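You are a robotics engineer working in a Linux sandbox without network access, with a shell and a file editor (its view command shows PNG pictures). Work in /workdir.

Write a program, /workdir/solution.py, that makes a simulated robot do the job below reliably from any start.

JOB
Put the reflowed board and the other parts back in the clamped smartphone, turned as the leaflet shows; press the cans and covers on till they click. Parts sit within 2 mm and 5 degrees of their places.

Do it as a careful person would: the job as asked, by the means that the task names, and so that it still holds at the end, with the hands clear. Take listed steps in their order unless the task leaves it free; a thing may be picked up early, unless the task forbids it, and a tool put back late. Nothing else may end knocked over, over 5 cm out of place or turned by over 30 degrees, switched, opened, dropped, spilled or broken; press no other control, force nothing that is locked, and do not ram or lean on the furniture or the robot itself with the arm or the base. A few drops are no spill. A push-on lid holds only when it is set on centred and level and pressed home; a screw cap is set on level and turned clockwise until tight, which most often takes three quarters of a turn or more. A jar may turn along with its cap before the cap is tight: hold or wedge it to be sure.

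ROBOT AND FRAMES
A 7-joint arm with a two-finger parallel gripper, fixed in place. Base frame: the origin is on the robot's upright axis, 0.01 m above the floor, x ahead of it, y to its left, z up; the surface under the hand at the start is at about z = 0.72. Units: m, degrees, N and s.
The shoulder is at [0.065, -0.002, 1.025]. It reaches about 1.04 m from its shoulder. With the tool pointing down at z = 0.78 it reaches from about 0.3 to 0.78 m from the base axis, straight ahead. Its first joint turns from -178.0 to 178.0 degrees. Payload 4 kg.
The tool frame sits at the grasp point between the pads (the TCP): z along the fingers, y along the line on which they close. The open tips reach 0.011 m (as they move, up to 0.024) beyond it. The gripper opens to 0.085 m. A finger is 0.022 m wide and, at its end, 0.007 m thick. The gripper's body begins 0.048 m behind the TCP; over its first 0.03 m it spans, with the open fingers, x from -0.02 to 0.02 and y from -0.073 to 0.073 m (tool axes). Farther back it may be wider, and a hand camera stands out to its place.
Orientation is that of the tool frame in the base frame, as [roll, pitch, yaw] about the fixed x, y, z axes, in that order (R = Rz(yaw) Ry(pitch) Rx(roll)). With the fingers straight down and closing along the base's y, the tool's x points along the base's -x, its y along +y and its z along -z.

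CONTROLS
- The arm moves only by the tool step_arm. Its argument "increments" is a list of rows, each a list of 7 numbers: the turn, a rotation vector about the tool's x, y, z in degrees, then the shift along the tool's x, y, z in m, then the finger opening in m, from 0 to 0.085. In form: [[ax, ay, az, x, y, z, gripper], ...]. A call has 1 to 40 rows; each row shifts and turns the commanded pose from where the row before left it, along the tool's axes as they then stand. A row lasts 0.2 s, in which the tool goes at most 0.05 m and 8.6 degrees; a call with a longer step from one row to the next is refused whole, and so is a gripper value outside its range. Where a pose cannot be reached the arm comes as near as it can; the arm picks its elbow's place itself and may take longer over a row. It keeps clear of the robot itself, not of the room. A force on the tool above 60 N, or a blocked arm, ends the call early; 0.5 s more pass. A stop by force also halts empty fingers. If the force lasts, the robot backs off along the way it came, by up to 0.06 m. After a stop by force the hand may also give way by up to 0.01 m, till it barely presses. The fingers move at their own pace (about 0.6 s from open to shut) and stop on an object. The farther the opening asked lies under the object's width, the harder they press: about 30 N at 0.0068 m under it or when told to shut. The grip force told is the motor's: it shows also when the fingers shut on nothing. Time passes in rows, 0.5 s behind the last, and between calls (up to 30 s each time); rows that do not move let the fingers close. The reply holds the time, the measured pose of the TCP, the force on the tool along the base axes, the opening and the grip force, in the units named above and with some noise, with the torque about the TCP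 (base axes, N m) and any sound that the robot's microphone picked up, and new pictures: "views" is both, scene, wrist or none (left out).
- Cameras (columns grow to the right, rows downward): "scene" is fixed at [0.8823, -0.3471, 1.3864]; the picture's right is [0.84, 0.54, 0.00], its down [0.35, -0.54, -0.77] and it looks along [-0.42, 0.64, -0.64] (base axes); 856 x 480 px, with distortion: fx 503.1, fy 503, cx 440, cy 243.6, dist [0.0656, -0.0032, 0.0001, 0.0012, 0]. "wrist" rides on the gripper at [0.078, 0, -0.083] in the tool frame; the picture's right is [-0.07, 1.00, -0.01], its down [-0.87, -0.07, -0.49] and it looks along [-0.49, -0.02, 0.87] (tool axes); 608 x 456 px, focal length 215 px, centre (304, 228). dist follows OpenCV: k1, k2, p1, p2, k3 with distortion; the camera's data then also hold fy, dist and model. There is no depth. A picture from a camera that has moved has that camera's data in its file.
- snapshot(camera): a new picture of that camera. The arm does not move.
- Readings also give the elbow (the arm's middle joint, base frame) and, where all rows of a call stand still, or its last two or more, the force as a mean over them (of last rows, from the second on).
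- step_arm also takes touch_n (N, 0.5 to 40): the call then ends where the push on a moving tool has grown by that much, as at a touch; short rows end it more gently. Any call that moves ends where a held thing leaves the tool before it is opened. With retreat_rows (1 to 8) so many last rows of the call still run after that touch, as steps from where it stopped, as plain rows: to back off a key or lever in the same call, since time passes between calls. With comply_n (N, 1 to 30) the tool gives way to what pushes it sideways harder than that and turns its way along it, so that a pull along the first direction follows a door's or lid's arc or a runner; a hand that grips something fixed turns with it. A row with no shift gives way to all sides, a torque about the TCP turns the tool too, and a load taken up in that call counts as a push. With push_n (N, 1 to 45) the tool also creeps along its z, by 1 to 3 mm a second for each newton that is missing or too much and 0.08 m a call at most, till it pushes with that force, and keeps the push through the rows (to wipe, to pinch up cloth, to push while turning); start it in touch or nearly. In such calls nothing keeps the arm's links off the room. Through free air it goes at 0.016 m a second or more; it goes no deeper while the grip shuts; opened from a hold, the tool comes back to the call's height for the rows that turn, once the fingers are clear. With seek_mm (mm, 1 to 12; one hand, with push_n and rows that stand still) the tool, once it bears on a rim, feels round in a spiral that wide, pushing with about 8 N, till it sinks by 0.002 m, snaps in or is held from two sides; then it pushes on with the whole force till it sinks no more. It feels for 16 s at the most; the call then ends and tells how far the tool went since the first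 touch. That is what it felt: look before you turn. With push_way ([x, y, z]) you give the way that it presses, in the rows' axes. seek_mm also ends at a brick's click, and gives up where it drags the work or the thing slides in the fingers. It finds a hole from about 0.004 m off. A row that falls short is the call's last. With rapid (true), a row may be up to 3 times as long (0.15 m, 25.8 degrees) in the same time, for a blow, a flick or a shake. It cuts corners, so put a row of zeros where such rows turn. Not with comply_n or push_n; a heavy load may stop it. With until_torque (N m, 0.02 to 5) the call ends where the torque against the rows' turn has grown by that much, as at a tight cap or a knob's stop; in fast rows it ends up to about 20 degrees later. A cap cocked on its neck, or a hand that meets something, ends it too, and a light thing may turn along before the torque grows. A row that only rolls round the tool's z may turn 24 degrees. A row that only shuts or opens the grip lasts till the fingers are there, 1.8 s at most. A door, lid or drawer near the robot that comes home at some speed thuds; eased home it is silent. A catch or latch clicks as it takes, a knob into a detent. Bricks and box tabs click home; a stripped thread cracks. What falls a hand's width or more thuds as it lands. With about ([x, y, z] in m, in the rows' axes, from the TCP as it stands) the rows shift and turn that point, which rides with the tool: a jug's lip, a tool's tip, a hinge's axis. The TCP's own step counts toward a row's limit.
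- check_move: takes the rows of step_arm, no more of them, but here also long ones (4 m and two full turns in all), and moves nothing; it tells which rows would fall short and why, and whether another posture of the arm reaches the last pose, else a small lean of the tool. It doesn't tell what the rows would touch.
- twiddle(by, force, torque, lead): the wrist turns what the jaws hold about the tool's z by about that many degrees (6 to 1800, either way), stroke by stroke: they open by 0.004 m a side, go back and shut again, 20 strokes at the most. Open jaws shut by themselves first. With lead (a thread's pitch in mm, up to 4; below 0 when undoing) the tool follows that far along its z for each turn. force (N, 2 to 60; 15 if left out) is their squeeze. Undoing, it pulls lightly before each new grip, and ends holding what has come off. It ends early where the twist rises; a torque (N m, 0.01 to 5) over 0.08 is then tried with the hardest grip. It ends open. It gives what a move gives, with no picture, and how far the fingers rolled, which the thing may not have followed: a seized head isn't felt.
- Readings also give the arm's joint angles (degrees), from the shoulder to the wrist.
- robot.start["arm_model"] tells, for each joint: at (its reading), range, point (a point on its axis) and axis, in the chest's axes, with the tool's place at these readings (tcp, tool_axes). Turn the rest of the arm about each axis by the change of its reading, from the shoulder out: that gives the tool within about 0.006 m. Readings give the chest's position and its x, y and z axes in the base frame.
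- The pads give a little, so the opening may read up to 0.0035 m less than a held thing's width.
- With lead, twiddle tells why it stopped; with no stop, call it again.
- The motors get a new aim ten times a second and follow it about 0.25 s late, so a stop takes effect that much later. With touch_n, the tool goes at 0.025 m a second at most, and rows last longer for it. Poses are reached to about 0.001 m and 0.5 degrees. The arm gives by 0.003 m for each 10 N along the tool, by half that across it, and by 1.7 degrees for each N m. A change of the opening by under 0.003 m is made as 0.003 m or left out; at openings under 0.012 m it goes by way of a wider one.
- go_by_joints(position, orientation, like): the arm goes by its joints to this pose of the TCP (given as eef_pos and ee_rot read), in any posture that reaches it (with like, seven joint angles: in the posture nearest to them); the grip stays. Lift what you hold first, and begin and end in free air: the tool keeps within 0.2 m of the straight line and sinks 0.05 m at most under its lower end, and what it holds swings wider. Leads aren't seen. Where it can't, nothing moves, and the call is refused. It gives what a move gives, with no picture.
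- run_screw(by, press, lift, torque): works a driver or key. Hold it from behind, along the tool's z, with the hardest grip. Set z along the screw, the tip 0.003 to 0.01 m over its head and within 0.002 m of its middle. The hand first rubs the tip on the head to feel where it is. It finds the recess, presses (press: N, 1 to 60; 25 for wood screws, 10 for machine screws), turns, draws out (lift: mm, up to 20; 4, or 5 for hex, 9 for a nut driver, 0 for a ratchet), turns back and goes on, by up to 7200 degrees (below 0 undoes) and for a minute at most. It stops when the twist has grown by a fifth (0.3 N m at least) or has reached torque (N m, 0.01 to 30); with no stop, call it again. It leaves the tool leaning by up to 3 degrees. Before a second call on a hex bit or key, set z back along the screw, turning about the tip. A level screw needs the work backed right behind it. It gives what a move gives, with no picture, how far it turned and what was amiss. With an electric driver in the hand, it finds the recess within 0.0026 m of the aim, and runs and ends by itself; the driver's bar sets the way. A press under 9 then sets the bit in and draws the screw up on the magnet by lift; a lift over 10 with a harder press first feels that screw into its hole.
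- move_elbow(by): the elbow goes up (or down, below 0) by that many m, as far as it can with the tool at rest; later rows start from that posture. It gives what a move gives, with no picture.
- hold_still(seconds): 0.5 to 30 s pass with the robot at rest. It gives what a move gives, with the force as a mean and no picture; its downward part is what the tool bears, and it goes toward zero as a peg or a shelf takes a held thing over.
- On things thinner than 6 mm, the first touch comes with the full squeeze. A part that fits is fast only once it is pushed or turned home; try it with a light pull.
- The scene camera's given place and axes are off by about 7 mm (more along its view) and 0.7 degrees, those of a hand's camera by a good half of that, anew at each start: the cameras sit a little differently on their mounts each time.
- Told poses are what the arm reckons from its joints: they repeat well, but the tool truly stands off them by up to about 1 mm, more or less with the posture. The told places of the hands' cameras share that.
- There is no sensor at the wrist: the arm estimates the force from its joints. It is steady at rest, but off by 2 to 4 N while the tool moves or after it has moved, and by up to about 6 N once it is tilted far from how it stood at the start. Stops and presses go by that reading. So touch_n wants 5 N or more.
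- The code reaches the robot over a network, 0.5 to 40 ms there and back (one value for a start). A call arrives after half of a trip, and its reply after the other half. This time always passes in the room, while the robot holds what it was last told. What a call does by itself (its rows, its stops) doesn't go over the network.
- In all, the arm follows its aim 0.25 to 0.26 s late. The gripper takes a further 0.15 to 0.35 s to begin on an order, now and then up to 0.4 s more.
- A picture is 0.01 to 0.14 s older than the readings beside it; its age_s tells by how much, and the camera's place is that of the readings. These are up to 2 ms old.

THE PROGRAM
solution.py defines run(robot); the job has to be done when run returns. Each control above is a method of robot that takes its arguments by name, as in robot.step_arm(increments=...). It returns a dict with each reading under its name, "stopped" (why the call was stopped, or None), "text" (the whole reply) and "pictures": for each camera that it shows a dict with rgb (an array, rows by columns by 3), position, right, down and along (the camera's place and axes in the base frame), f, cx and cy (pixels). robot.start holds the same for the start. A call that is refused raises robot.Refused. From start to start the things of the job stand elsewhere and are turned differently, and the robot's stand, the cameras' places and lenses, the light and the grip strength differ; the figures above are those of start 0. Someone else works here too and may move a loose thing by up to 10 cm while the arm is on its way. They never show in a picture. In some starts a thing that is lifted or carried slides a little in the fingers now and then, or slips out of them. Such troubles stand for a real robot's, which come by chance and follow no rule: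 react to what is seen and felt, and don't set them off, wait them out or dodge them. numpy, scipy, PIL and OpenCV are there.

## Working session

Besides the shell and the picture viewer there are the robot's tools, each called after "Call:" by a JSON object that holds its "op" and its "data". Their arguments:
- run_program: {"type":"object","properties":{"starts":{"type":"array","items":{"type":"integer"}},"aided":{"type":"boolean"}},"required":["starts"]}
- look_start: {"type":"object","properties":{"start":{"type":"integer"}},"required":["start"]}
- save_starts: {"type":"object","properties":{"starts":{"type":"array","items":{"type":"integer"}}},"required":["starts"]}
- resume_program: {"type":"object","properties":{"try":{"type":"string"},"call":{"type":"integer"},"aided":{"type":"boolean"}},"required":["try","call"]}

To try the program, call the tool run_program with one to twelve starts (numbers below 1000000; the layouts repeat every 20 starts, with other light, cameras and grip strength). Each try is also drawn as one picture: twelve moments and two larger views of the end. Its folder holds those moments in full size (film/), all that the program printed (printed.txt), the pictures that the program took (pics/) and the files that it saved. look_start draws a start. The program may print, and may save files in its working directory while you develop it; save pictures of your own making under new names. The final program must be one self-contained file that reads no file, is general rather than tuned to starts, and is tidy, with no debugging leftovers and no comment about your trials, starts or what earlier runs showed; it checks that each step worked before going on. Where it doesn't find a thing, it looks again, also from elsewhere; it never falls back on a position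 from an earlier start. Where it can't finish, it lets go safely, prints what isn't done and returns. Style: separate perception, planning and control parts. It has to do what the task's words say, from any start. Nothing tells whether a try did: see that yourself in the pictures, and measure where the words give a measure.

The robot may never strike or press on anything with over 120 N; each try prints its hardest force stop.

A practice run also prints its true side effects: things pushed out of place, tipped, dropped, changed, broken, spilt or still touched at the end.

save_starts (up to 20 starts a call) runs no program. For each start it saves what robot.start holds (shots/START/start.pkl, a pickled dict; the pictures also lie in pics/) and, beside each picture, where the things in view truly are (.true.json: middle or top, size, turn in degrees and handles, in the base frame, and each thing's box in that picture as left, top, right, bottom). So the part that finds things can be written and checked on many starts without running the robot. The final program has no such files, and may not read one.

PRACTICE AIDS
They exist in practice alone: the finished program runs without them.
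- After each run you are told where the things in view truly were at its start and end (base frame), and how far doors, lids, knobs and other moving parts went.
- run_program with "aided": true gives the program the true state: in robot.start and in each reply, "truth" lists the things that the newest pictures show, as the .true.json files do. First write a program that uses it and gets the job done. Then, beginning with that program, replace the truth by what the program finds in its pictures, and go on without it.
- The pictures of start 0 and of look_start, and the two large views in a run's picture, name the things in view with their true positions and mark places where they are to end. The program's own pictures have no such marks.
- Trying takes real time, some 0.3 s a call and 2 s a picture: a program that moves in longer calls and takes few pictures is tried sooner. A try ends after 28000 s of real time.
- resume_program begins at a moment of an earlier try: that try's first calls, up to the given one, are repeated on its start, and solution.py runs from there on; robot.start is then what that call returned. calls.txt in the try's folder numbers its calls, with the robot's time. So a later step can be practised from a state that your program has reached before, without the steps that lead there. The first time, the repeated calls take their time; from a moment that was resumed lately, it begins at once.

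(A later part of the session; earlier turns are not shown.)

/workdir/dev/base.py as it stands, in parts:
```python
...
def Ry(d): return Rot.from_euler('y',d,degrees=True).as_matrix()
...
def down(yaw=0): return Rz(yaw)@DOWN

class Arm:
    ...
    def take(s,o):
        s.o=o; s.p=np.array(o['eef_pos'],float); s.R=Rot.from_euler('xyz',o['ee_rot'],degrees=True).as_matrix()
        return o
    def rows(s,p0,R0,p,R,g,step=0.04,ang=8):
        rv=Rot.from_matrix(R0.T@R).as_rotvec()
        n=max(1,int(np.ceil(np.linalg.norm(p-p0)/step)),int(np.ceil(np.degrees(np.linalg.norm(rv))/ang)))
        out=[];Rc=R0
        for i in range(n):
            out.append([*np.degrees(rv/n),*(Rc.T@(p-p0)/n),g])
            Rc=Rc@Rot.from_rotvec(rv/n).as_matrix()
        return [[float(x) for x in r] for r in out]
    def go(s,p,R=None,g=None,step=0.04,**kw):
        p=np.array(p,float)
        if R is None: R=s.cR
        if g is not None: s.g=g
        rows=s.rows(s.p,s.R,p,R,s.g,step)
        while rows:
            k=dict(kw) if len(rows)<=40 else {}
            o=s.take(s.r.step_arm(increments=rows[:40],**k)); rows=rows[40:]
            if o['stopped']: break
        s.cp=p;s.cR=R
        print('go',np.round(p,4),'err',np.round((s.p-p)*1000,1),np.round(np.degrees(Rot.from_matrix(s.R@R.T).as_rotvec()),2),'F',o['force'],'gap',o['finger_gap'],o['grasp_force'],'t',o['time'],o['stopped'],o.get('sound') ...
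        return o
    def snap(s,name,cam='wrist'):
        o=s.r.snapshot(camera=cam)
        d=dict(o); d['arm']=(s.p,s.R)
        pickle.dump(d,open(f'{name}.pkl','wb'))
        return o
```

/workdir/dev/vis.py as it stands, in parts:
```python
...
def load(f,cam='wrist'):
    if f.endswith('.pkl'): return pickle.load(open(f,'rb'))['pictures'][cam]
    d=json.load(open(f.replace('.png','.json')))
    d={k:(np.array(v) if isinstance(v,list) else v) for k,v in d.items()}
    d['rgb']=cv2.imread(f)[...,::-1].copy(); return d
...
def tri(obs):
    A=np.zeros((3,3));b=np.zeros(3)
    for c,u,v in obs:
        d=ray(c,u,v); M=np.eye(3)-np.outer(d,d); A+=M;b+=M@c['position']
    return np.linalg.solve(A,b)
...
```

Call:
{"op": "run_program", "data": {"starts": [1], "aided": true}}

```text
start 1: the program ran to its end; ended at 70 s after 90 calls; force stops 0; side effects: none; picture: runs/005_start1/film.png
truly, at the start (base frame, m): reflowed main board middle [0.648, 0.274, 0.753], turned 61.0 degrees; main camera middle [0.587, 0.263, 0.754], turned -89.0 degrees; wide camera middle [0.589, 0.315, 0.754], turned -99.0 degrees; earpiece middle [0.535, 0.311, 0.753], turned 88.0 degrees; audio jack middle [0.54, 0.413, 0.753], turned 34.0 degrees; loudspeaker middle [0.535, 0.267, 0.753], turned -78.0 degrees; port board middle [0.475, 0.277, 0.753], turned -76.0 degrees; phone battery middle [0.675, -0.024, 0.753], turned -98.0 degrees; card tray middle [0.504, -0.032, 0.752], turned -82.0 degrees; large shield can middle [0.648, 0.334, 0.751], turned 93.0 degrees; small shield can middle [0.65, 0.395, 0.751], turned 176.0 degrees; board cover middle [0.575, -0.029, 0.75], turned 89.0 degrees; lower cover middle [0.473, 0.354, 0.75], turned 88.0 degrees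; back cover middle [0.509, -0.294, 0.742], turned 70.0 degrees; blue parts board middle [0.604, -0.083, 0.745], turned -83.0 degrees; leaflet middle [0.88, 0.056, 0.88], turned -91.0 degrees
truly, at the end (base frame, m): reflowed main board middle [0.648, 0.274, 0.753], turned 61.0 degrees; main camera middle [0.587, 0.263, 0.754], turned -89.0 degrees; wide camera middle [0.589, 0.315, 0.754], turned -99.0 degrees; macro camera middle [0.59, 0.36, 0.754], turned -99.0 degrees; selfie camera middle [0.592, 0.411, 0.753], turned -89.0 degrees; earpiece middle [0.535, 0.311, 0.753], turned 88.0 degrees; coin motor middle [0.536, 0.362, 0.753], turned 93.0 degrees; audio jack middle [0.54, 0.413, 0.753], turned 34.0 degrees; loudspeaker middle [0.535, 0.267, 0.753], turned -78.0 degrees; port board middle [0.475, 0.277, 0.753], turned -76.0 degrees; phone battery middle [0.675, -0.024, 0.753], turned -98.0 degrees; card tray middle [0.504, -0.032, 0.752], turned -82.0 degrees; large shield can middle [0.648, 0.334, 0.751], turned 93.0 degrees; small shield can middle [0.65, 0.395, 0.751], turned 176.0 degrees; board cover middle [0.575, -0.029, 0.75], turned 89.0 degrees; lower cover middle [0.473, 0.354, 0.75], turned 88.0 degrees
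27.7]
rot2 -0.1 53.6 [0.4599, 0.1293, 0.8501] [-180.0, 0.0, 179.9] [-1.3, 1.5, 0.0] 0.0851 0.0 None [-13.8, 39.2, -47.9, 106.6, 37.0, 51.1, 127.7]
rot2 -0.1 54.3 [0.4599, 0.1293, 0.8502] [-180.0, 0.0, 179.9] [-1.3, 1.5, 0.0] 0.0851 0.1 None [-13.8, 39.2, -47.9, 106.6, 37.0, 51.1, 127.7]
rot2 1 55.0 [0.46, 0.1293, 0.8502] [-180.0, 0.0, 178.9] [-1.1, 2.0, -0.5] 0.0851 0.1 None [-13.6, 39.1, -47.7, 106.6, 36.8, 51.0, 126.9]
rot2 -1 55.7 [0.4601, 0.1294, 0.8505] [180.0, 0.0, 179.8] [-1.9, 0.3, -0.8] 0.0851 0.1 None [-13.7, 39.1, -47.9, 106.6, 37.0, 51.1, 127.6]
g 0.06 57.0 [0.4601, 0.1293, 0.8505] [180.0, 0.0, 179.8] [-1.9, 0.3, -0.8] 0.0605 0.0 None [-13.7, 39.1, -47.9, 106.6, 37.0, 51.1, 127.6]
g 0.058 58.2 [0.4601, 0.1293, 0.8504] [180.0, 0.0, 179.8] [-1.9, 0.3, -0.8] 0.0572 0.0 None [-13.7, 39.1, -47.9, 106.6, 37.0, 51.1, 127.6]
g 0.056 58.9 [0.4601, 0.1293, 0.8505] [180.0, 0.0, 179.8] [-1.9, 0.3, -0.8] 0.0572 0.0 None [-13.7, 39.1, -47.9, 106.6, 37.0, 51.1, 127.6]
g 0.057 59.6 [0.4601, 0.1293, 0.8505] [180.0, 0.0, 179.8] [-1.9, 0.3, -0.8] 0.0572 0.0 None [-13.7, 39.1, -47.9, 106.6, 37.0, 51.1, 127.6]
g 0.02 61.0 [0.4601, 0.1293, 0.8505] [180.0, 0.0, 179.8] [-1.9, 0.3, -0.9] 0.0203 0.1 None [-13.7, 39.1, -47.9, 106.6, 37.0, 51.1, 127.6]
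g 0.019 61.7 [0.4601, 0.1293, 0.8504] [180.0, 0.0, 179.8] [-1.9, 0.3, -0.8] 0.0203 0.0 None [-13.7, 39.1, -47.9, 106.6, 37.0, 51.1, 127.6]
g 0.016 62.8 [0.4601, 0.1293, 0.8504] [180.0, 0.0, 179.8] [-2.0, 0.4, -0.8] 0.0164 0.1 None [-13.7, 39.1, -47.9, 106.6, 37.0, 51.1, 127.6]
g 0.0175 63.5 [0.4601, 0.1293, 0.8505] [180.0, 0.0, 179.8] [-2.0, 0.3, -0.8] 0.0164 0.0 None [-13.7, 39.1, -47.9, 106.6, 37.0, 51.1, 127.6]
g 0.01 64.6 [0.4601, 0.1293, 0.8505] [180.0, 0.0, 179.8] [-2.0, 0.3, -0.8] 0.0104 0.1 None [-13.7, 39.1, -47.9, 106.6, 37.0, 51.1, 127.6]
g 0.008 65.8 [0.4601, 0.1293, 0.8505] [180.0, 0.0, 179.8] [-2.0, 0.2, -0.8] 0.0088 0.1 None [-13.7, 39.1, -47.9, 106.6, 37.0, 51.1, 127.6]
g 0.011 67.3 [0.4601, 0.1293, 0.8505] [180.0, 0.0, 179.8] [-2.0, 0.3, -0.8] 0.0108 0.0 None [-13.7, 39.1, -47.9, 106.6, 37.0, 51.1, 127.6]
g 0.005 68.4 [0.4601, 0.1294, 0.8505] [180.0, 0.0, 179.8] [-2.0, 0.3, -0.8] 0.004 0.0 None [-13.7, 39.1, -47.9, 106.6, 37.0, 51.1, 127.6]
g 0.0 69.3 [0.4601, 0.1293, 0.8505] [180.0, 0.0, 179.8] [-1.9, 0.3, -0.8] 0.0 26.2 None [-13.7, 39.1, -47.9, 106.6, 37.0, 51.1, 127.6]
g 0.004 70.4 [0.46, 0.1294, 0.8505] [180.0, 0.0, 179.8] [-2.0, 0.3, -0.8] 0.004 0.1 None [-13.7, 39.1, -47.9, 106.6, 37.0, 51.1, 127.6]
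```

```bash
cd /workdir; cat runs/005_start1/printed.txt | sed -e 's/ None \[.*//' | cut -c1-110
```

```text
go [0.46 0.13 0.85] err [ 0.  -0.3 -0.6] [-0.1  0.1 -0.1] F [-0.5, 0.1, 1.1] gap 0.0851 0.0 t 1.5 None None
hold 2.5 [0.4601, 0.1295, 0.8499] [-180.0, 0.0, -180.0] [-0.3, -0.3, 1.1] 0.0851 [-13.7, 39.2, -47.9, 106.6, 3
hold 3.6 [0.4601, 0.1295, 0.8499] [-180.0, -0.1, -180.0] [-0.3, -0.3, 1.0] 0.0851 [-13.7, 39.3, -47.9, 106.6, 
time: 3.6
eef_pos: [0.4601, 0.1295, 0.8499]
ee_rot: [-180.0, -0.1, -180.0]
force: [-0.3, -0.3, 1.0]
mean force: [-0.25, -0.3, 1.05]
wrist_torque: [0.12, -0.16, 0.09]
finger_gap: 0.0851
grasp_force: 0.0
joint angles: [-13.7, 39.3, -47.9, 106.6, 37.0, 51.1, 127.7]
elbow: [0.313, -0.069, 1.354]
chest position: [-0.0, -0.0001, 1.0246]
chest axes: [[1.0, 0.0, 0.0], [0.0, 1.0, 0.0], [0.0, 0.0, 1.0]]
zero 4.3 [0.4601, 0.1295, 0.8499] [-180.0, -0.1, -180.0] [-0.2, -0.3, 1.1] 0.0851 0.1
zero 5.4 [0.4601, 0.1295, 0.8499] [-180.0, -0.1, -180.0] [-0.3, -0.3, 1.1] 0.0851 0.1
time: 5.4
eef_pos: [0.4601, 0.1295, 0.8499]
ee_rot: [-180.0, -0.1, -180.0]
force: [-0.3, -0.3, 1.1]
mean force: [-0.24, -0.29, 1.11]
wrist_torque: [0.11, -0.16, 0.09]
finger_gap: 0.0851
grasp_force: 0.1
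joint angles: [-13.7, 39.3, -47.9, 106.6, 37.0, 51.1, 127.7]
elbow: [0.313, -0.069, 1.354]
joints allow a turn about the tool's z of: [360.0, -70.0]
chest position: [-0.0, -0.0001, 1.0246]
chest axes: [[1.0, 0.0, 0.0], [0.0, 1.0, 0.0], [0.0, 0.0, 1.0]]
ax0 0.0002 6.1 [0.4601, 0.1295, 0.8499] [-180.0, -0.1, -180.0] [-0.2, -0.3, 1.1] 0.0851 0.0
ax0 0.0002 6.8 [0.4601, 0.1294, 0.8499] [-180.0, -0.1, -180.0] [-0.2, -0.3, 1.1] 0.0851 0.0
ax0 0.0002 7.5 [0.4601, 0.1295, 0.8499] [-180.0, -0.1, -180.0] [-0.2, -0.3, 1.1] 0.0851 0.1
ax0 0.0002 8.2 [0.4601, 0.1295, 0.8499] [-180.0, -0.1, -180.0] [-0.2, -0.3, 1.1] 0.0851 0.0
ax0 0.0002 8.9 [0.4593, 0.1304, 0.85] [-180.0, 0.0, -180.0] [0.9, -0.6, 0.8] 0.0851 0.1
ax0 -0.0002 9.6 [0.4586, 0.1296, 0.8498] [-180.0, 0.0, -180.0] [0.8, 0.2, -0.1] 0.0851 0.0
ax0 -0.0002 10.3 [0.4591, 0.1301, 0.8497] [-180.0, -0.1, -180.0] [-0.5, 0.0, 0.0] 0.0851 0.1
ax0 -0.0002 11.1 [0.4591, 0.1298, 0.8499] [-180.0, 0.0, 179.9] [-0.3, 0.0, 0.1] 0.0851 0.1
ax0 -0.0002 11.8 [0.4591, 0.1298, 0.8499] [-180.0, 0.0, -180.0] [-0.3, 0.0, 0.2] 0.0851 0.1
ax0 -0.0002 12.5 [0.4599, 0.1293, 0.8499] [-180.0, -0.1, 179.9] [-0.3, 0.4, -0.6] 0.0851 0.1
ax0 -0.0002 13.2 [0.4604, 0.1298, 0.8499] [-180.0, -0.1, 179.9] [-0.6, 0.1, 0.5] 0.0851 0.0
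ax0 0.001 13.9 [0.459, 0.1299, 0.8501] [-180.0, 0.0, -180.0] [-0.5, 0.7, 0.1] 0.0851 0.0
ax0 0.001 14.6 [0.4579, 0.1297, 0.8499] [-180.0, 0.0, -180.0] [-0.4, 0.7, -0.7] 0.0851 0.0
ax0 -0.001 15.3 [0.4594, 0.1297, 0.8498] [-180.0, -0.1, 179.9] [-1.1, 0.4, 0.9] 0.0851 0.0
ax0 -0.001 16.0 [0.4605, 0.1296, 0.8497] [-180.0, -0.1, 179.9] [-2.0, 1.1, 0.0] 0.0851 0.1
ax0 0.005 16.7 [0.4552, 0.1299, 0.8496] [-180.0, 0.0, -180.0] [0.8, 0.7, 0.4] 0.0851 0.0
ax0 -0.005 17.4 [0.4601, 0.1297, 0.8498] [-180.0, -0.1, 179.9] [-1.5, 1.7, -1.0] 0.0851 0.1
ax1 0.0002 18.1 [0.4599, 0.1297, 0.8498] [-180.0, -0.1, -180.0] [-1.6, 1.7, -1.0] 0.0851 0.0
ax1 0.0002 18.9 [0.4599, 0.1297, 0.8499] [-180.0, 0.0, -180.0] [-1.5, 1.7, -1.0] 0.0851 0.2
ax1 0.0002 19.6 [0.4607, 0.1302, 0.8498] [-180.0, -0.1, -180.0] [-1.2, 0.7, -0.6] 0.0851 0.1
ax1 0.0002 20.3 [0.4606, 0.1302, 0.8498] [-180.0, -0.1, -180.0] [-1.2, 0.7, -0.5] 0.0851 0.0
ax1 0.0002 21.0 [0.4598, 0.131, 0.8496] [-180.0, -0.1, 179.9] [-0.5, 1.7, -0.3] 0.0851 0.1
ax1 -0.0002 21.7 [0.4599, 0.1309, 0.8497] [-180.0, 0.0, -180.0] [-0.5, 1.7, -0.3] 0.0851 0.1
ax1 -0.0002 22.4 [0.4609, 0.13, 0.8497] [-180.0, -0.1, -180.0] [-1.5, 1.5, -0.2] 0.0851 0.1
ax1 -0.0002 23.1 [0.4608, 0.1301, 0.8496] [-180.0, -0.1, 179.9] [-1.5, 1.5, -0.2] 0.0851 0.0
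ax1 -0.0002 23.8 [0.4609, 0.1301, 0.8497] [-180.0, -0.1, -180.0] [-1.5, 1.5, -0.2] 0.0851 0.1
ax1 -0.0002 24.5 [0.4601, 0.1296, 0.85] [-180.0, 0.0, -180.0] [-1.3, 1.4, -0.5] 0.0851 0.0
ax1 -0.0002 25.2 [0.4602, 0.1296, 0.8501] [-180.0, 0.0, 179.9] [-1.3, 1.4, -0.5] 0.0851 0.0
ax1 0.001 25.9 [0.4607, 0.1301, 0.8501] [-180.0, -0.1, 179.9] [-1.0, 0.9, -1.1] 0.0851 0.1
ax1 0.001 26.6 [0.4601, 0.131, 0.8499] [-180.0, -0.1, -180.0] [-0.4, 0.6, -1.1] 0.0851 0.0
ax1 -0.001 27.4 [0.4602, 0.1309, 0.85] [-180.0, 0.0, 179.9] [-0.3, 0.6, -1.1] 0.0851 0.1
ax1 -0.001 28.1 [0.46, 0.1296, 0.85] [-180.0, -0.1, -180.0] [-0.8, 1.0, -0.1] 0.0851 0.0
ax1 0.005 28.8 [0.4607, 0.1345, 0.8502] [-180.0, 0.0, 179.9] [-0.6, -0.7, -0.5] 0.0851 0.2
ax1 -0.005 29.5 [0.4599, 0.1296, 0.8501] [179.9, -0.1, 180.0] [-0.5, 0.5, -0.8] 0.0851 0.1
ax2 0.0002 30.2 [0.4601, 0.1296, 0.8502] [180.0, 0.0, 179.9] [-0.6, 0.5, -0.8] 0.0851 0.1
ax2 0.0002 30.9 [0.4601, 0.1296, 0.8501] [180.0, -0.1, 180.0] [-0.6, 0.5, -0.9] 0.0851 0.2
ax2 0.0002 31.6 [0.46, 0.1294, 0.8486] [180.0, -0.1, 179.9] [-0.3, 0.5, 0.1] 0.0851 0.0
ax2 0.0002 32.3 [0.4601, 0.1294, 0.8487] [180.0, -0.1, 180.0] [-0.3, 0.5, 0.1] 0.0851 0.1
ax2 0.0002 33.0 [0.4601, 0.1294, 0.8487] [180.0, -0.1, 180.0] [-0.3, 0.5, 0.1] 0.0851 0.1
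ax2 -0.0002 33.7 [0.4601, 0.1294, 0.8487] [180.0, -0.1, 180.0] [-0.3, 0.5, 0.1] 0.0851 0.0
ax2 -0.0002 34.4 [0.4601, 0.1294, 0.8487] [180.0, -0.1, 179.9] [-0.3, 0.5, 0.1] 0.0851 0.0
ax2 -0.0002 35.1 [0.4601, 0.1294, 0.8487] [180.0, -0.1, 180.0] [-0.3, 0.5, 0.1] 0.0851 0.1
ax2 -0.0002 35.9 [0.4601, 0.1296, 0.85] [180.0, 0.0, 180.0] [-0.6, 0.9, 0.0] 0.0851 0.0
ax2 -0.0002 36.6 [0.4601, 0.1296, 0.8498] [180.0, -0.1, 179.9] [-0.5, 0.8, 0.0] 0.0851 0.1
ax2 -0.0002 37.3 [0.4601, 0.1296, 0.8498] [180.0, -0.1, 180.0] [-0.5, 0.8, 0.0] 0.0851 0.0
ax2 0.001 38.0 [0.4601, 0.1294, 0.8488] [180.0, -0.1, 179.9] [-0.8, 0.9, 1.0] 0.0851 0.0
ax2 0.001 38.7 [0.4599, 0.1295, 0.8479] [180.0, -0.1, 179.9] [-0.8, 0.4, 1.4] 0.0851 0.0
ax2 -0.001 39.4 [0.46, 0.1296, 0.8489] [180.0, 0.0, 180.0] [-1.0, 1.2, 0.0] 0.0851 0.1
ax2 -0.001 40.1 [0.46, 0.1294, 0.8499] [180.0, 0.0, 180.0] [-1.4, 0.4, -0.9] 0.0851 0.1
ax2 0.005 40.8 [0.4602, 0.1295, 0.8447] [180.0, -0.1, 179.9] [-1.6, 0.1, 1.8] 0.0851 0.1
ax2 -0.005 41.5 [0.4602, 0.1293, 0.8502] [180.0, 0.0, 180.0] [-0.2, 0.2, -1.1] 0.0851 0.1
rot0 0.1 42.2 [0.4601, 0.1293, 0.8499] [180.0, -0.1, 179.9] [-0.3, 0.3, -1.1] 0.0851 0.1
rot0 0.1 43.0 [0.4601, 0.1293, 0.8499] [180.0, -0.1, 180.0] [-0.2, 0.3, -1.0] 0.0851 0.0
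rot0 0.1 43.7 [0.4601, 0.1293, 0.8499] [180.0, -0.1, 180.0] [-0.3, 0.3, -1.1] 0.0851 0.0
rot0 0.1 44.4 [0.4608, 0.1296, 0.8501] [-179.5, 0.0, 179.8] [-0.4, -0.1, -0.9] 0.0851 0.1
rot0 -0.1 45.1 [0.4604, 0.1297, 0.8501] [-179.6, -0.1, 179.9] [-0.8, 0.2, -0.8] 0.0851 0.1
rot0 -0.1 45.8 [0.4604, 0.1297, 0.8501] [-179.6, -0.1, 179.9] [-0.8, 0.3, -0.9] 0.0851 0.0
rot0 -0.1 46.5 [0.4604, 0.1297, 0.8501] [-179.6, -0.1, 179.9] [-0.8, 0.3, -0.9] 0.0851 0.0
rot0 -0.1 47.2 [0.4604, 0.1297, 0.8501] [-179.6, -0.1, 179.9] [-0.8, 0.3, -0.9] 0.0851 0.0
rot0 1 47.9 [0.4603, 0.1298, 0.8499] [-178.8, -0.1, 179.9] [-0.5, -0.5, -0.6] 0.0851 0.1
rot0 -1 48.6 [0.4599, 0.1291, 0.85] [180.0, 0.0, 179.9] [-0.3, 0.8, -0.3] 0.0851 0.0
rot2 0.1 49.3 [0.4599, 0.1293, 0.8502] [180.0, 0.0, 179.9] [-0.4, 0.9, -0.2] 0.0851 0.1
rot2 0.1 50.0 [0.4599, 0.1293, 0.8501] [180.0, 0.0, 179.9] [-0.3, 0.9, -0.1] 0.0851 0.1
rot2 0.1 50.8 [0.4599, 0.1293, 0.8501] [180.0, 0.0, 179.9] [-0.3, 0.9, -0.2] 0.0851 0.1
rot2 0.1 51.5 [0.4599, 0.1293, 0.8501] [-180.0, 0.0, 179.4] [-0.8, 1.3, 0.6] 0.0851 0.1
rot2 -0.1 52.2 [0.4599, 0.1293, 0.8502] [-180.0, 0.0, 179.4] [-0.8, 1.3, 0.7] 0.0851 0.1
rot2 -0.1 52.9 [0.46, 0.1293, 0.8502] [-180.0, 0.0, 179.9] [-1.3, 1.5, 0.1] 0.0851 0.0
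rot2 -0.1 53.6 [0.4599, 0.1293, 0.8501] [-180.0, 0.0, 179.9] [-1.3, 1.5, 0.0] 0.0851 0.0
rot2 -0.1 54.3 [0.4599, 0.1293, 0.8502] [-180.0, 0.0, 179.9] [-1.3, 1.5, 0.0] 0.0851 0.1
rot2 1 55.0 [0.46, 0.1293, 0.8502] [-180.0, 0.0, 178.9] [-1.1, 2.0, -0.5] 0.0851 0.1
rot2 -1 55.7 [0.4601, 0.1294, 0.8505] [180.0, 0.0, 179.8] [-1.9, 0.3, -0.8] 0.0851 0.1
g 0.06 57.0 [0.4601, 0.1293, 0.8505] [180.0, 0.0, 179.8] [-1.9, 0.3, -0.8] 0.0605 0.0
g 0.058 58.2 [0.4601, 0.1293, 0.8504] [180.0, 0.0, 179.8] [-1.9, 0.3, -0.8] 0.0572 0.0
g 0.056 58.9 [0.4601, 0.1293, 0.8505] [180.0, 0.0, 179.8] [-1.9, 0.3, -0.8] 0.0572 0.0
g 0.057 59.6 [0.4601, 0.1293, 0.8505] [180.0, 0.0, 179.8] [-1.9, 0.3, -0.8] 0.0572 0.0
g 0.02 61.0 [0.4601, 0.1293, 0.8505] [180.0, 0.0, 179.8] [-1.9, 0.3, -0.9] 0.0203 0.1
g 0.019 61.7 [0.4601, 0.1293, 0.8504] [180.0, 0.0, 179.8] [-1.9, 0.3, -0.8] 0.0203 0.0
g 0.016 62.8 [0.4601, 0.1293, 0.8504] [180.0, 0.0, 179.8] [-2.0, 0.4, -0.8] 0.0164 0.1
g 0.0175 63.5 [0.4601, 0.1293, 0.8505] [180.0, 0.0, 179.8] [-2.0, 0.3, -0.8] 0.0164 0.0
g 0.01 64.6 [0.4601, 0.1293, 0.8505] [180.0, 0.0, 179.8] [-2.0, 0.3, -0.8] 0.0104 0.1
g 0.008 65.8 [0.4601, 0.1293, 0.8505] [180.0, 0.0, 179.8] [-2.0, 0.2, -0.8] 0.0088 0.1
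g 0.011 67.3 [0.4601, 0.1293, 0.8505] [180.0, 0.0, 179.8] [-2.0, 0.3, -0.8] 0.0108 0.0
g 0.005 68.4 [0.4601, 0.1294, 0.8505] [180.0, 0.0, 179.8] [-2.0, 0.3, -0.8] 0.004 0.0
g 0.0 69.3 [0.4601, 0.1293, 0.8505] [180.0, 0.0, 179.8] [-1.9, 0.3, -0.8] 0.0 26.2
g 0.004 70.4 [0.46, 0.1294, 0.8505] [180.0, 0.0, 179.8] [-2.0, 0.3, -0.8] 0.004 0.1
```

```bash
cd /workdir
python3 - <<'E'
import sys; sys.path.insert(0,'dev')
from vis import *
a=load('runs/003_start1/ph2.pkl'); b=load('runs/003_start1/ph3.pkl'); c=load('runs/003_start1/matb1.pkl')
print(tri([(a,300/1.5,(719-684)/1.5),(b,(1237-912)/1.5,(925-684)/1.5),(c,(1684-912)/1.5,160/1.5)]))
print(tri([(a,342/1.5,(1136-684)/1.5),(b,(1267-912)/1.5,(1222-684)/1.5),(c,(1565-912)/1.5,496/1.5)]))
print(tri([(a,229/1.5,(839-684)/1.5),(b,(1177-912)/1.5,(1009-684)/1.5),(c,(1574-912)/1.5,253/1.5)]))
print(tri([(a,398/1.5,(1020-684)/1.5),(b,(1316-912)/1.5,(1135-684)/1.5),(c,(1661-912)/1.5,398/1.5)]))
import pickle
for s in range(20):
    d=pickle.load(open(f'shots/{s}/start.pkl','rb')); w=d['pictures']['wrist']
    from scipy.spatial.transform import Rotation as Rot
    R=Rot.from_euler('xyz',d['ee_rot'],degrees=True).as_matrix()
    print(s,d['eef_pos'],d['ee_rot'],d['joint angles'],np.round(R.T@(w['position']-d['eef_pos']),4),np.round(R.T@w['along'],2),np.round(R.T@w['right'],2),w['f'],w['rgb'].shape,'dist' in w)
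E
```

```text
[0.52607241 0.09239424 0.76315697]
[0.6817391  0.08600684 0.76275472]
[0.55833813 0.06233839 0.7609225 ]
[0.62210973 0.11632592 0.76408985]
0 [0.2024, 0.4355, 0.972] [179.9, 0.0, -180.0] [70.5, 24.0, -1.8, 90.0, 0.8, 65.9, 107.6] [ 0.0789  0.0011 -0.0838] [-0.49 -0.03  0.87] [-0.07  1.   -0.01] 214.7 (456, 608, 3) False
1 [0.5085, 0.0318, 1.0143] [179.9, 0.0, -180.0] [-31.1, 31.3, -57.1, 85.2, 26.4, 77.9, 152.2] [ 0.0808  0.0069 -0.0857] [-0.36  0.03  0.93] [ 0.01  1.   -0.03] 207.9 (456, 608, 3) False
2 [0.4928, 0.0696, 0.9835] [179.9, 0.1, 179.9] [-18.1, 26.0, -40.1, 91.6, 17.6, 68.7, 154.5] [ 0.0819  0.0007 -0.0789] [-0.48 -0.    0.88] [0.01 1.   0.01] 207.2 (456, 608, 3) False
3 [0.1565, 0.4326, 1.0341] [-180.0, 0.0, -180.0] [75.9, 19.3, -1.8, 85.1, 0.6, 75.5, 102.2] [ 0.0816  0.0038 -0.0793] [-0.37 -0.01  0.93] [-0.01  1.    0.01] 213.3 (456, 608, 3) False
4 [0.4736, 0.2554, 1.0643] [-180.0, 0.0, -180.0] [18.6, 26.0, -21.6, 71.3, 9.3, 84.3, 140.9] [ 0.0848  0.0039 -0.0806] [-0.35  0.    0.94] [0.04 1.   0.01] 231.1 (456, 608, 3) False
5 [0.2979, 0.3508, 1.0306] [-180.0, 0.0, 179.9] [54.8, 16.8, -1.2, 89.3, 0.4, 73.8, 123.9] [ 0.075   0.0026 -0.0802] [-0.43  0.03  0.9 ] [-0.05  1.   -0.06] 209.1 (456, 608, 3) False
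6 [0.4273, 0.3363, 1.0636] [180.0, 0.1, 180.0] [40.8, 26.1, -2.6, 69.3, 1.2, 84.5, 136.7] [ 0.0801  0.0066 -0.085 ] [-0.41  0.03  0.91] [-0.03  1.   -0.04] 256.8 (456, 608, 3) False
7 [0.4685, -0.2755, 1.0893] [-180.0, 0.0, 180.0] [-16.1, 26.4, 31.4, 67.1, -13.4, 90.0, -135.2] [ 0.084   0.0018 -0.0804] [-0.36 -0.01  0.93] [-0.07  1.   -0.01] 237.7 (456, 608, 3) False
8 [0.4293, -0.3332, 0.9801] [-180.0, 0.0, -180.0] [-38.2, 28.5, 6.4, 81.1, -3.2, 70.6, -135.1] [ 0.0771  0.0001 -0.081 ] [-0.43  0.    0.9 ] [-0.07  1.   -0.04] 238.7 (456, 608, 3) False
9 [0.3085, 0.34, 1.0378] [-180.0, 0.0, 180.0] [52.3, 16.3, -1.7, 88.7, 0.5, 75.0, 125.9] [ 0.081  -0.0042 -0.0801] [-0.39  0.03  0.92] [ 0.02  1.   -0.02] 211.8 (456, 608, 3) False
10 [0.4589, -0.029, 1.0289] [180.0, 0.0, 180.0] [124.1, -50.0, 77.4, 95.4, 48.7, 96.1, 133.7] [ 0.0844  0.0053 -0.0849] [-0.49 -0.02  0.87] [0.08 0.99 0.07] 214.0 (456, 608, 3) False
11 [0.2527, 0.4035, 0.98] [-180.0, 0.0, 179.9] [64.2, 22.2, -0.1, 91.2, 0.1, 66.6, 115.6] [ 0.08    0.0053 -0.0797] [-0.49  0.04  0.87] [ 0.02  1.   -0.04] 238.2 (456, 608, 3) False
12 [0.4639, 0.2833, 1.0667] [180.0, 0.0, 180.0] [29.0, 25.9, -9.9, 69.7, 4.4, 84.8, 141.7] [ 0.0802  0.0029 -0.0833] [-0.38  0.04  0.92] [ 0.03  1.   -0.03] 226.9 (456, 608, 3) False
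13 [0.4706, -0.0449, 1.0805] [-180.0, 0.1, 179.9] [-52.5, 33.6, -81.0, 82.5, 33.1, 91.3, 154.1] [ 0.0809  0.0043 -0.0798] [-0.35 -0.06  0.93] [-0.09  1.    0.03] 214.7 (456, 608, 3) False
14 [0.5194, -0.1609, 1.0204] [-180.0, 0.1, 180.0] [6.2, 28.8, 42.1, 79.4, -19.2, 79.0, -144.0] [ 0.078   0.0014 -0.0837] [-0.39 -0.05  0.92] [-0.02  1.    0.04] 207.6 (456, 608, 3) False
15 [0.2831, 0.3194, 1.0081] [180.0, 0.0, -180.0] [50.4, 13.6, -5.6, 98.2, 1.4, 68.3, 123.6] [ 0.0799  0.0048 -0.0816] [-0.5  -0.02  0.87] [-0.09  1.   -0.03] 214.0 (456, 608, 3) False
16 [0.076, 0.3685, 0.9913] [-180.0, 0.0, -180.0] [87.9, 11.7, 0.7, 103.9, -0.2, 64.4, 92.9] [ 0.0767 -0.0045 -0.081 ] [-0.45 -0.04  0.89] [0.01 1.   0.05] 206.1 (456, 608, 3) False
17 [0.351, 0.2968, 1.0079] [179.9, 0.0, 180.0] [44.2, 16.8, -1.4, 93.8, 0.4, 69.4, 134.2] [ 0.0827 -0.0001 -0.0825] [-0.5  -0.02  0.86] [0.07 1.   0.07] 209.2 (456, 608, 3) False
18 [0.5395, 0.0688, 1.0113] [180.0, 0.1, -180.0] [-22.5, 35.4, -54.6, 78.7, 28.6, 80.2, 148.4] [ 0.0821 -0.0023 -0.0803] [-0.5   0.02  0.86] [-0.06  1.   -0.06] 252.8 (456, 608, 3) False
19 [0.4472, 0.106, 1.0947] [-180.0, 0.0, 180.0] [-30.1, 25.3, -70.3, 82.2, 23.7, 88.8, 141.2] [ 0.0811 -0.0016 -0.0853] [-0.38  0.06  0.92] [ 0.07  1.   -0.03] 206.6 (456, 608, 3) False
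```

```bash
cd /workdir; python3 - <<'E'
s=open('dev/base.py').read()
s=s.replace("rows=s.rows(s.p,s.R,p,R,s.g,step)","rows=s.rows(s.cp,s.cR,p,R,s.g,step)")
s=s.replace("""        o=s.r.snapshot(camera=cam)
""","""        o=s.take(s.r.step_arm(increments=[[0,0,0,0,0,0,s.g]],views=cam))
""")
s=s.replace("        print('go'","        if o['stopped'] or np.linalg.norm(s.p-p)>0.002: print('go'")
s+='''
    def joints(s,p,yaw):
        az=np.degrees(np.arctan2(p[1],p[0]-0.06))
        R=down(yaw)
        o=s.take(s.r.go_by_joints(position=list(map(float,p)),orientation=Rot.from_matrix(R).as_euler('xyz',degrees=True).tolist(),like=[az,30,0,90,0,60,(yaw-az)%360-180]))
        s.cp=np.array(p,float); s.cR=R; s.yaw=yaw; print(o['text'])
    def goy(s,p,yaw,tilt=0,**kw):
        p=np.array(p,float); p0=s.cp.copy(); y0=s.yaw
        n=int(abs(yaw-y0)//120)+1
        for i in range(1,n+1):
            o=s.go(p0+(p-p0)*i/n,down(y0+(yaw-y0)*i/n)@Ry(-tilt),**kw)
        s.yaw=yaw; return o
    def view(s,name,P,yaw,ahead=0.04,h=0.025,tilt=0):
        s.goy(np.array(P)-down(yaw)[:,0]*ahead+[0,0,h],yaw,tilt); return s.snap(name)
'''
open('dev/base.py','w').write(s)
E
cat dev/base.py > solution.py; cat >> solution.py <<'E'
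def run(robot):
    a=Arm(robot)
    a.joints([0.55,0.09,0.95],-30)
    C=np.array([0.604,0.089,0.763])
    for y in range(-30,-331,-60): a.view(f'ph_c{-y}',C,y)
    for y in (-300,-270,-180,-90,-30): a.view(f'ph_t{-y}',C+[0.04,0,0],y,ahead=0.06,tilt=15)
    for y in (-30,-90,-180,-270): a.view(f'ph_b{-y}',C-[0.05,0,0],y,ahead=0.06,tilt=15)
    for k,(ah,t) in enumerate([(0.0,0),(0.03,20),(0.06,30),(0.04,35)]): a.view(f'slot{k}',C+[0.035,-0.032,0],-270,ahead=ah,tilt=t)
    a.view('slot4',C+[0.035,-0.032,0],-300,ahead=0.05,tilt=30)
    a.view('slot5',C+[0.035,-0.032,0],-240,ahead=0.05,tilt=30)
    groups={'board':(0.648,0.274),'cans':(0.649,0.365),'cam34':(0.591,0.385),'cam12':(0.588,0.29),'spk':(0.535,0.29),'jack':(0.538,0.39),'lower':(0.473,0.354),'port':(0.475,0.277),'tray':(0.504,-0.032),'cover':(0.575,-0.029),'batt':(0.675,-0.024),'back':(0.509,-0.294)}
    ys=[-300,-200,-120,-45]
    for n,(x,y) in groups.items():
        for yw in ys:
            a.view(f'{n}_{-yw}',[x,y,0.753],yw+(-25 if n=='back' else 0),ahead=0.06,h=0.035 if n in('tray','cover','batt') else 0.028,tilt=25)
        if n=='port':
            a.goy([0.47,0.27,0.83],a.yaw);a.goy([0.5,-0.03,0.83],a.yaw)
        ys=ys[::-1]
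    a.goy([0.45,0.13,0.85],-180)
    a.goy([0.45,0.13,0.78],-330)
    for g in [0.085,0.07,0.055,0.04,0.025,0.015,0.007,0.0]:
        a.go([0.45,0.13,0.772],g=g); a.snap(f'fing{int(g*1000)}')
        o=a.go([0.45,0.13,0.74],step=0.001,touch_n=6); print(g,o['text'] if g==0 else '')
        o=a.take(robot.hold_still(seconds=0.5)); print(o['eef_pos'],o['force'],o['finger_gap'])
        a.cp=a.p.copy(); a.cR0=a.cR; a.cR=a.R.copy()
        a.go([0.45,0.13,0.772],a.cR0); print('   up',a.p)
E
```

```text
(no output)
```

Call:
{"op": "run_program", "data": {"starts": [1], "aided": true}}

```text
start 1: the program ran to its end; ended at 265 s after 185 calls; force stops 1, the hardest at 60 N; side effects: ph left was pushed out of place; picture: runs/006_start1/film.png
truly, at the start (base frame, m): reflowed main board middle [0.648, 0.274, 0.753], turned 61.0 degrees; main camera middle [0.587, 0.263, 0.754], turned -89.0 degrees; wide camera middle [0.589, 0.315, 0.754], turned -99.0 degrees; earpiece middle [0.535, 0.311, 0.753], turned 88.0 degrees; audio jack middle [0.54, 0.413, 0.753], turned 34.0 degrees; loudspeaker middle [0.535, 0.267, 0.753], turned -78.0 degrees; port board middle [0.475, 0.277, 0.753], turned -76.0 degrees; phone battery middle [0.675, -0.024, 0.753], turned -98.0 degrees; card tray middle [0.504, -0.032, 0.752], turned -82.0 degrees; large shield can middle [0.648, 0.334, 0.751], turned 93.0 degrees; small shield can middle [0.65, 0.395, 0.751], turned 176.0 degrees; board cover middle [0.575, -0.029, 0.75], turned 89.0 degrees; lower cover middle [0.473, 0.354, 0.75], turned 88.0 degrees; back cover middle [0.509, -0.294, 0.742], turned 70.0 degrees; blue parts board middle [0.604, -0.083, 0.745], turned -83.0 degrees; leaflet middle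 [0.88, 0.056, 0.88], turned -91.0 degrees
truly, at the end (base frame, m): main camera middle [0.556, 0.379, 0.746], turned 80.0 degrees; earpiece middle [0.509, 0.413, 0.753], turned 76.0 degrees; loudspeaker middle [0.499, 0.374, 0.749], turned -105.0 degrees; port board middle [0.443, 0.391, 0.753], turned -88.0 degrees; phone battery middle [0.675, -0.024, 0.753], turned -98.0 degrees; card tray middle [0.504, -0.032, 0.752], turned -82.0 degrees; board cover middle [0.575, -0.029, 0.75], turned 89.0 degrees; lower cover middle [0.456, 0.465, 0.75], turned 77.0 degrees; back cover middle [0.509, -0.294, 0.742], turned 70.0 degrees; blue parts board middle [0.604, -0.083, 0.745], turned -83.0 degrees; blue parts board middle [0.532, 0.43, 0.745], turned -103.0 degrees; leaflet middle [0.88, 0.056, 0.88], turned -91.0 degrees
nged by as much as was asked; the commanded pose now lies on the row's line, as far along as the tool got None
0.055 
[0.4501, 0.13, 0.7582] [-0.4, 0.4, 2.5] 0.0553
   up [0.4494 0.1308 0.7723]
go [0.45 0.13 0.74] err [-0.1  0.3 20.6] [0.12 0.19 0.3 ] F [-1.0, 0.0, 1.7] gap 0.0403 0.1 t 237.8 stopped in row 15: the force on the tool changed by as much as was asked; the commanded pose now lies on the row's line, as far along as the tool got None
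0.04 
[0.4501, 0.1305, 0.7606] [-0.7, 0.1, 1.2] 0.0403
   up [0.4493 0.1299 0.7719]
go [0.45 0.13 0.74] err [-0.8  0.  22.1] [-0.41  0.11 -0.2 ] F [0.0, 0.4, 2.0] gap 0.0252 0.2 t 244.2 stopped in row 12: the force on the tool changed by as much as was asked; the commanded pose now lies on the row's line, as far along as the tool got None
0.025 
[0.4493, 0.1301, 0.7621] [-0.1, 0.5, 2.1] 0.0252
   up [0.4504 0.1295 0.772 ]
go [0.45 0.13 0.74] err [ 0.1 -0.3 22.3] [ 0.14 -0.04  0.1 ] F [-1.5, 0.5, 1.9] gap 0.0151 0.1 t 250.9 stopped in row 13: the force on the tool changed by as much as was asked; the commanded pose now lies on the row's line, as far along as the tool got None
0.015 
[0.4502, 0.1299, 0.7623] [-1.3, 0.7, 1.6] 0.0151
   up [0.4507 0.13   0.7721]
go [0.45 0.13 0.74] err [-0.2 -0.9 22.5] [-0.1   0.17 -0.  ] F [-0.6, 0.7, 2.2] gap 0.0065 0.0 t 257.3 stopped in row 12: the force on the tool changed by as much as was asked; the commanded pose now lies on the row's line, as far along as the tool got None
0.007 
[0.45, 0.1292, 0.7625] [-0.5, 0.8, 2.3] 0.0065
   up [0.4496 0.1307 0.7716]
go [0.45 0.13 0.74] err [-0.4  0.7 22.1] [ 0.24 -0.21  0.  ] F [-1.6, 0.6, 2.0] gap 0.0 25.2 t 263.6 stopped in row 11: the force on the tool changed by as much as was asked; the commanded pose now lies on the row's line, as far along as the tool got None
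0.0 time: 263.6
eef_pos: [0.4496, 0.1307, 0.7621]
ee_rot: [179.9, 0.3, -150.0]
force: [-1.6, 0.6, 2.0]
wrist_torque: [-0.04, -0.34, 0.14]
finger_gap: 0.0
grasp_force: 25.2
joint angles: [64.7, 79.9, 91.9, 115.3, -80.4, 87.5, -99.4]
elbow: [0.248, 0.3709, 1.092]
joints allow a turn about the tool's z of: [70.0, -360.0]
chest position: [-0.0, 0.0001, 1.0247]
chest axes: [[1.0, 0.0, 0.0], [0.0, 1.0, 0.0], [0.0, 0.0, 1.0]]
stops so far: 4, the hardest at 60 N
stopped in row 11: the force on the tool changed by as much as was asked; the commanded pose now lies on the row's line, as far along as the tool got
[0.4496, 0.1307, 0.7621] [-1.5, 0.5, 1.9] 0.0
   up [0.4503 0.1295 0.7724]
```

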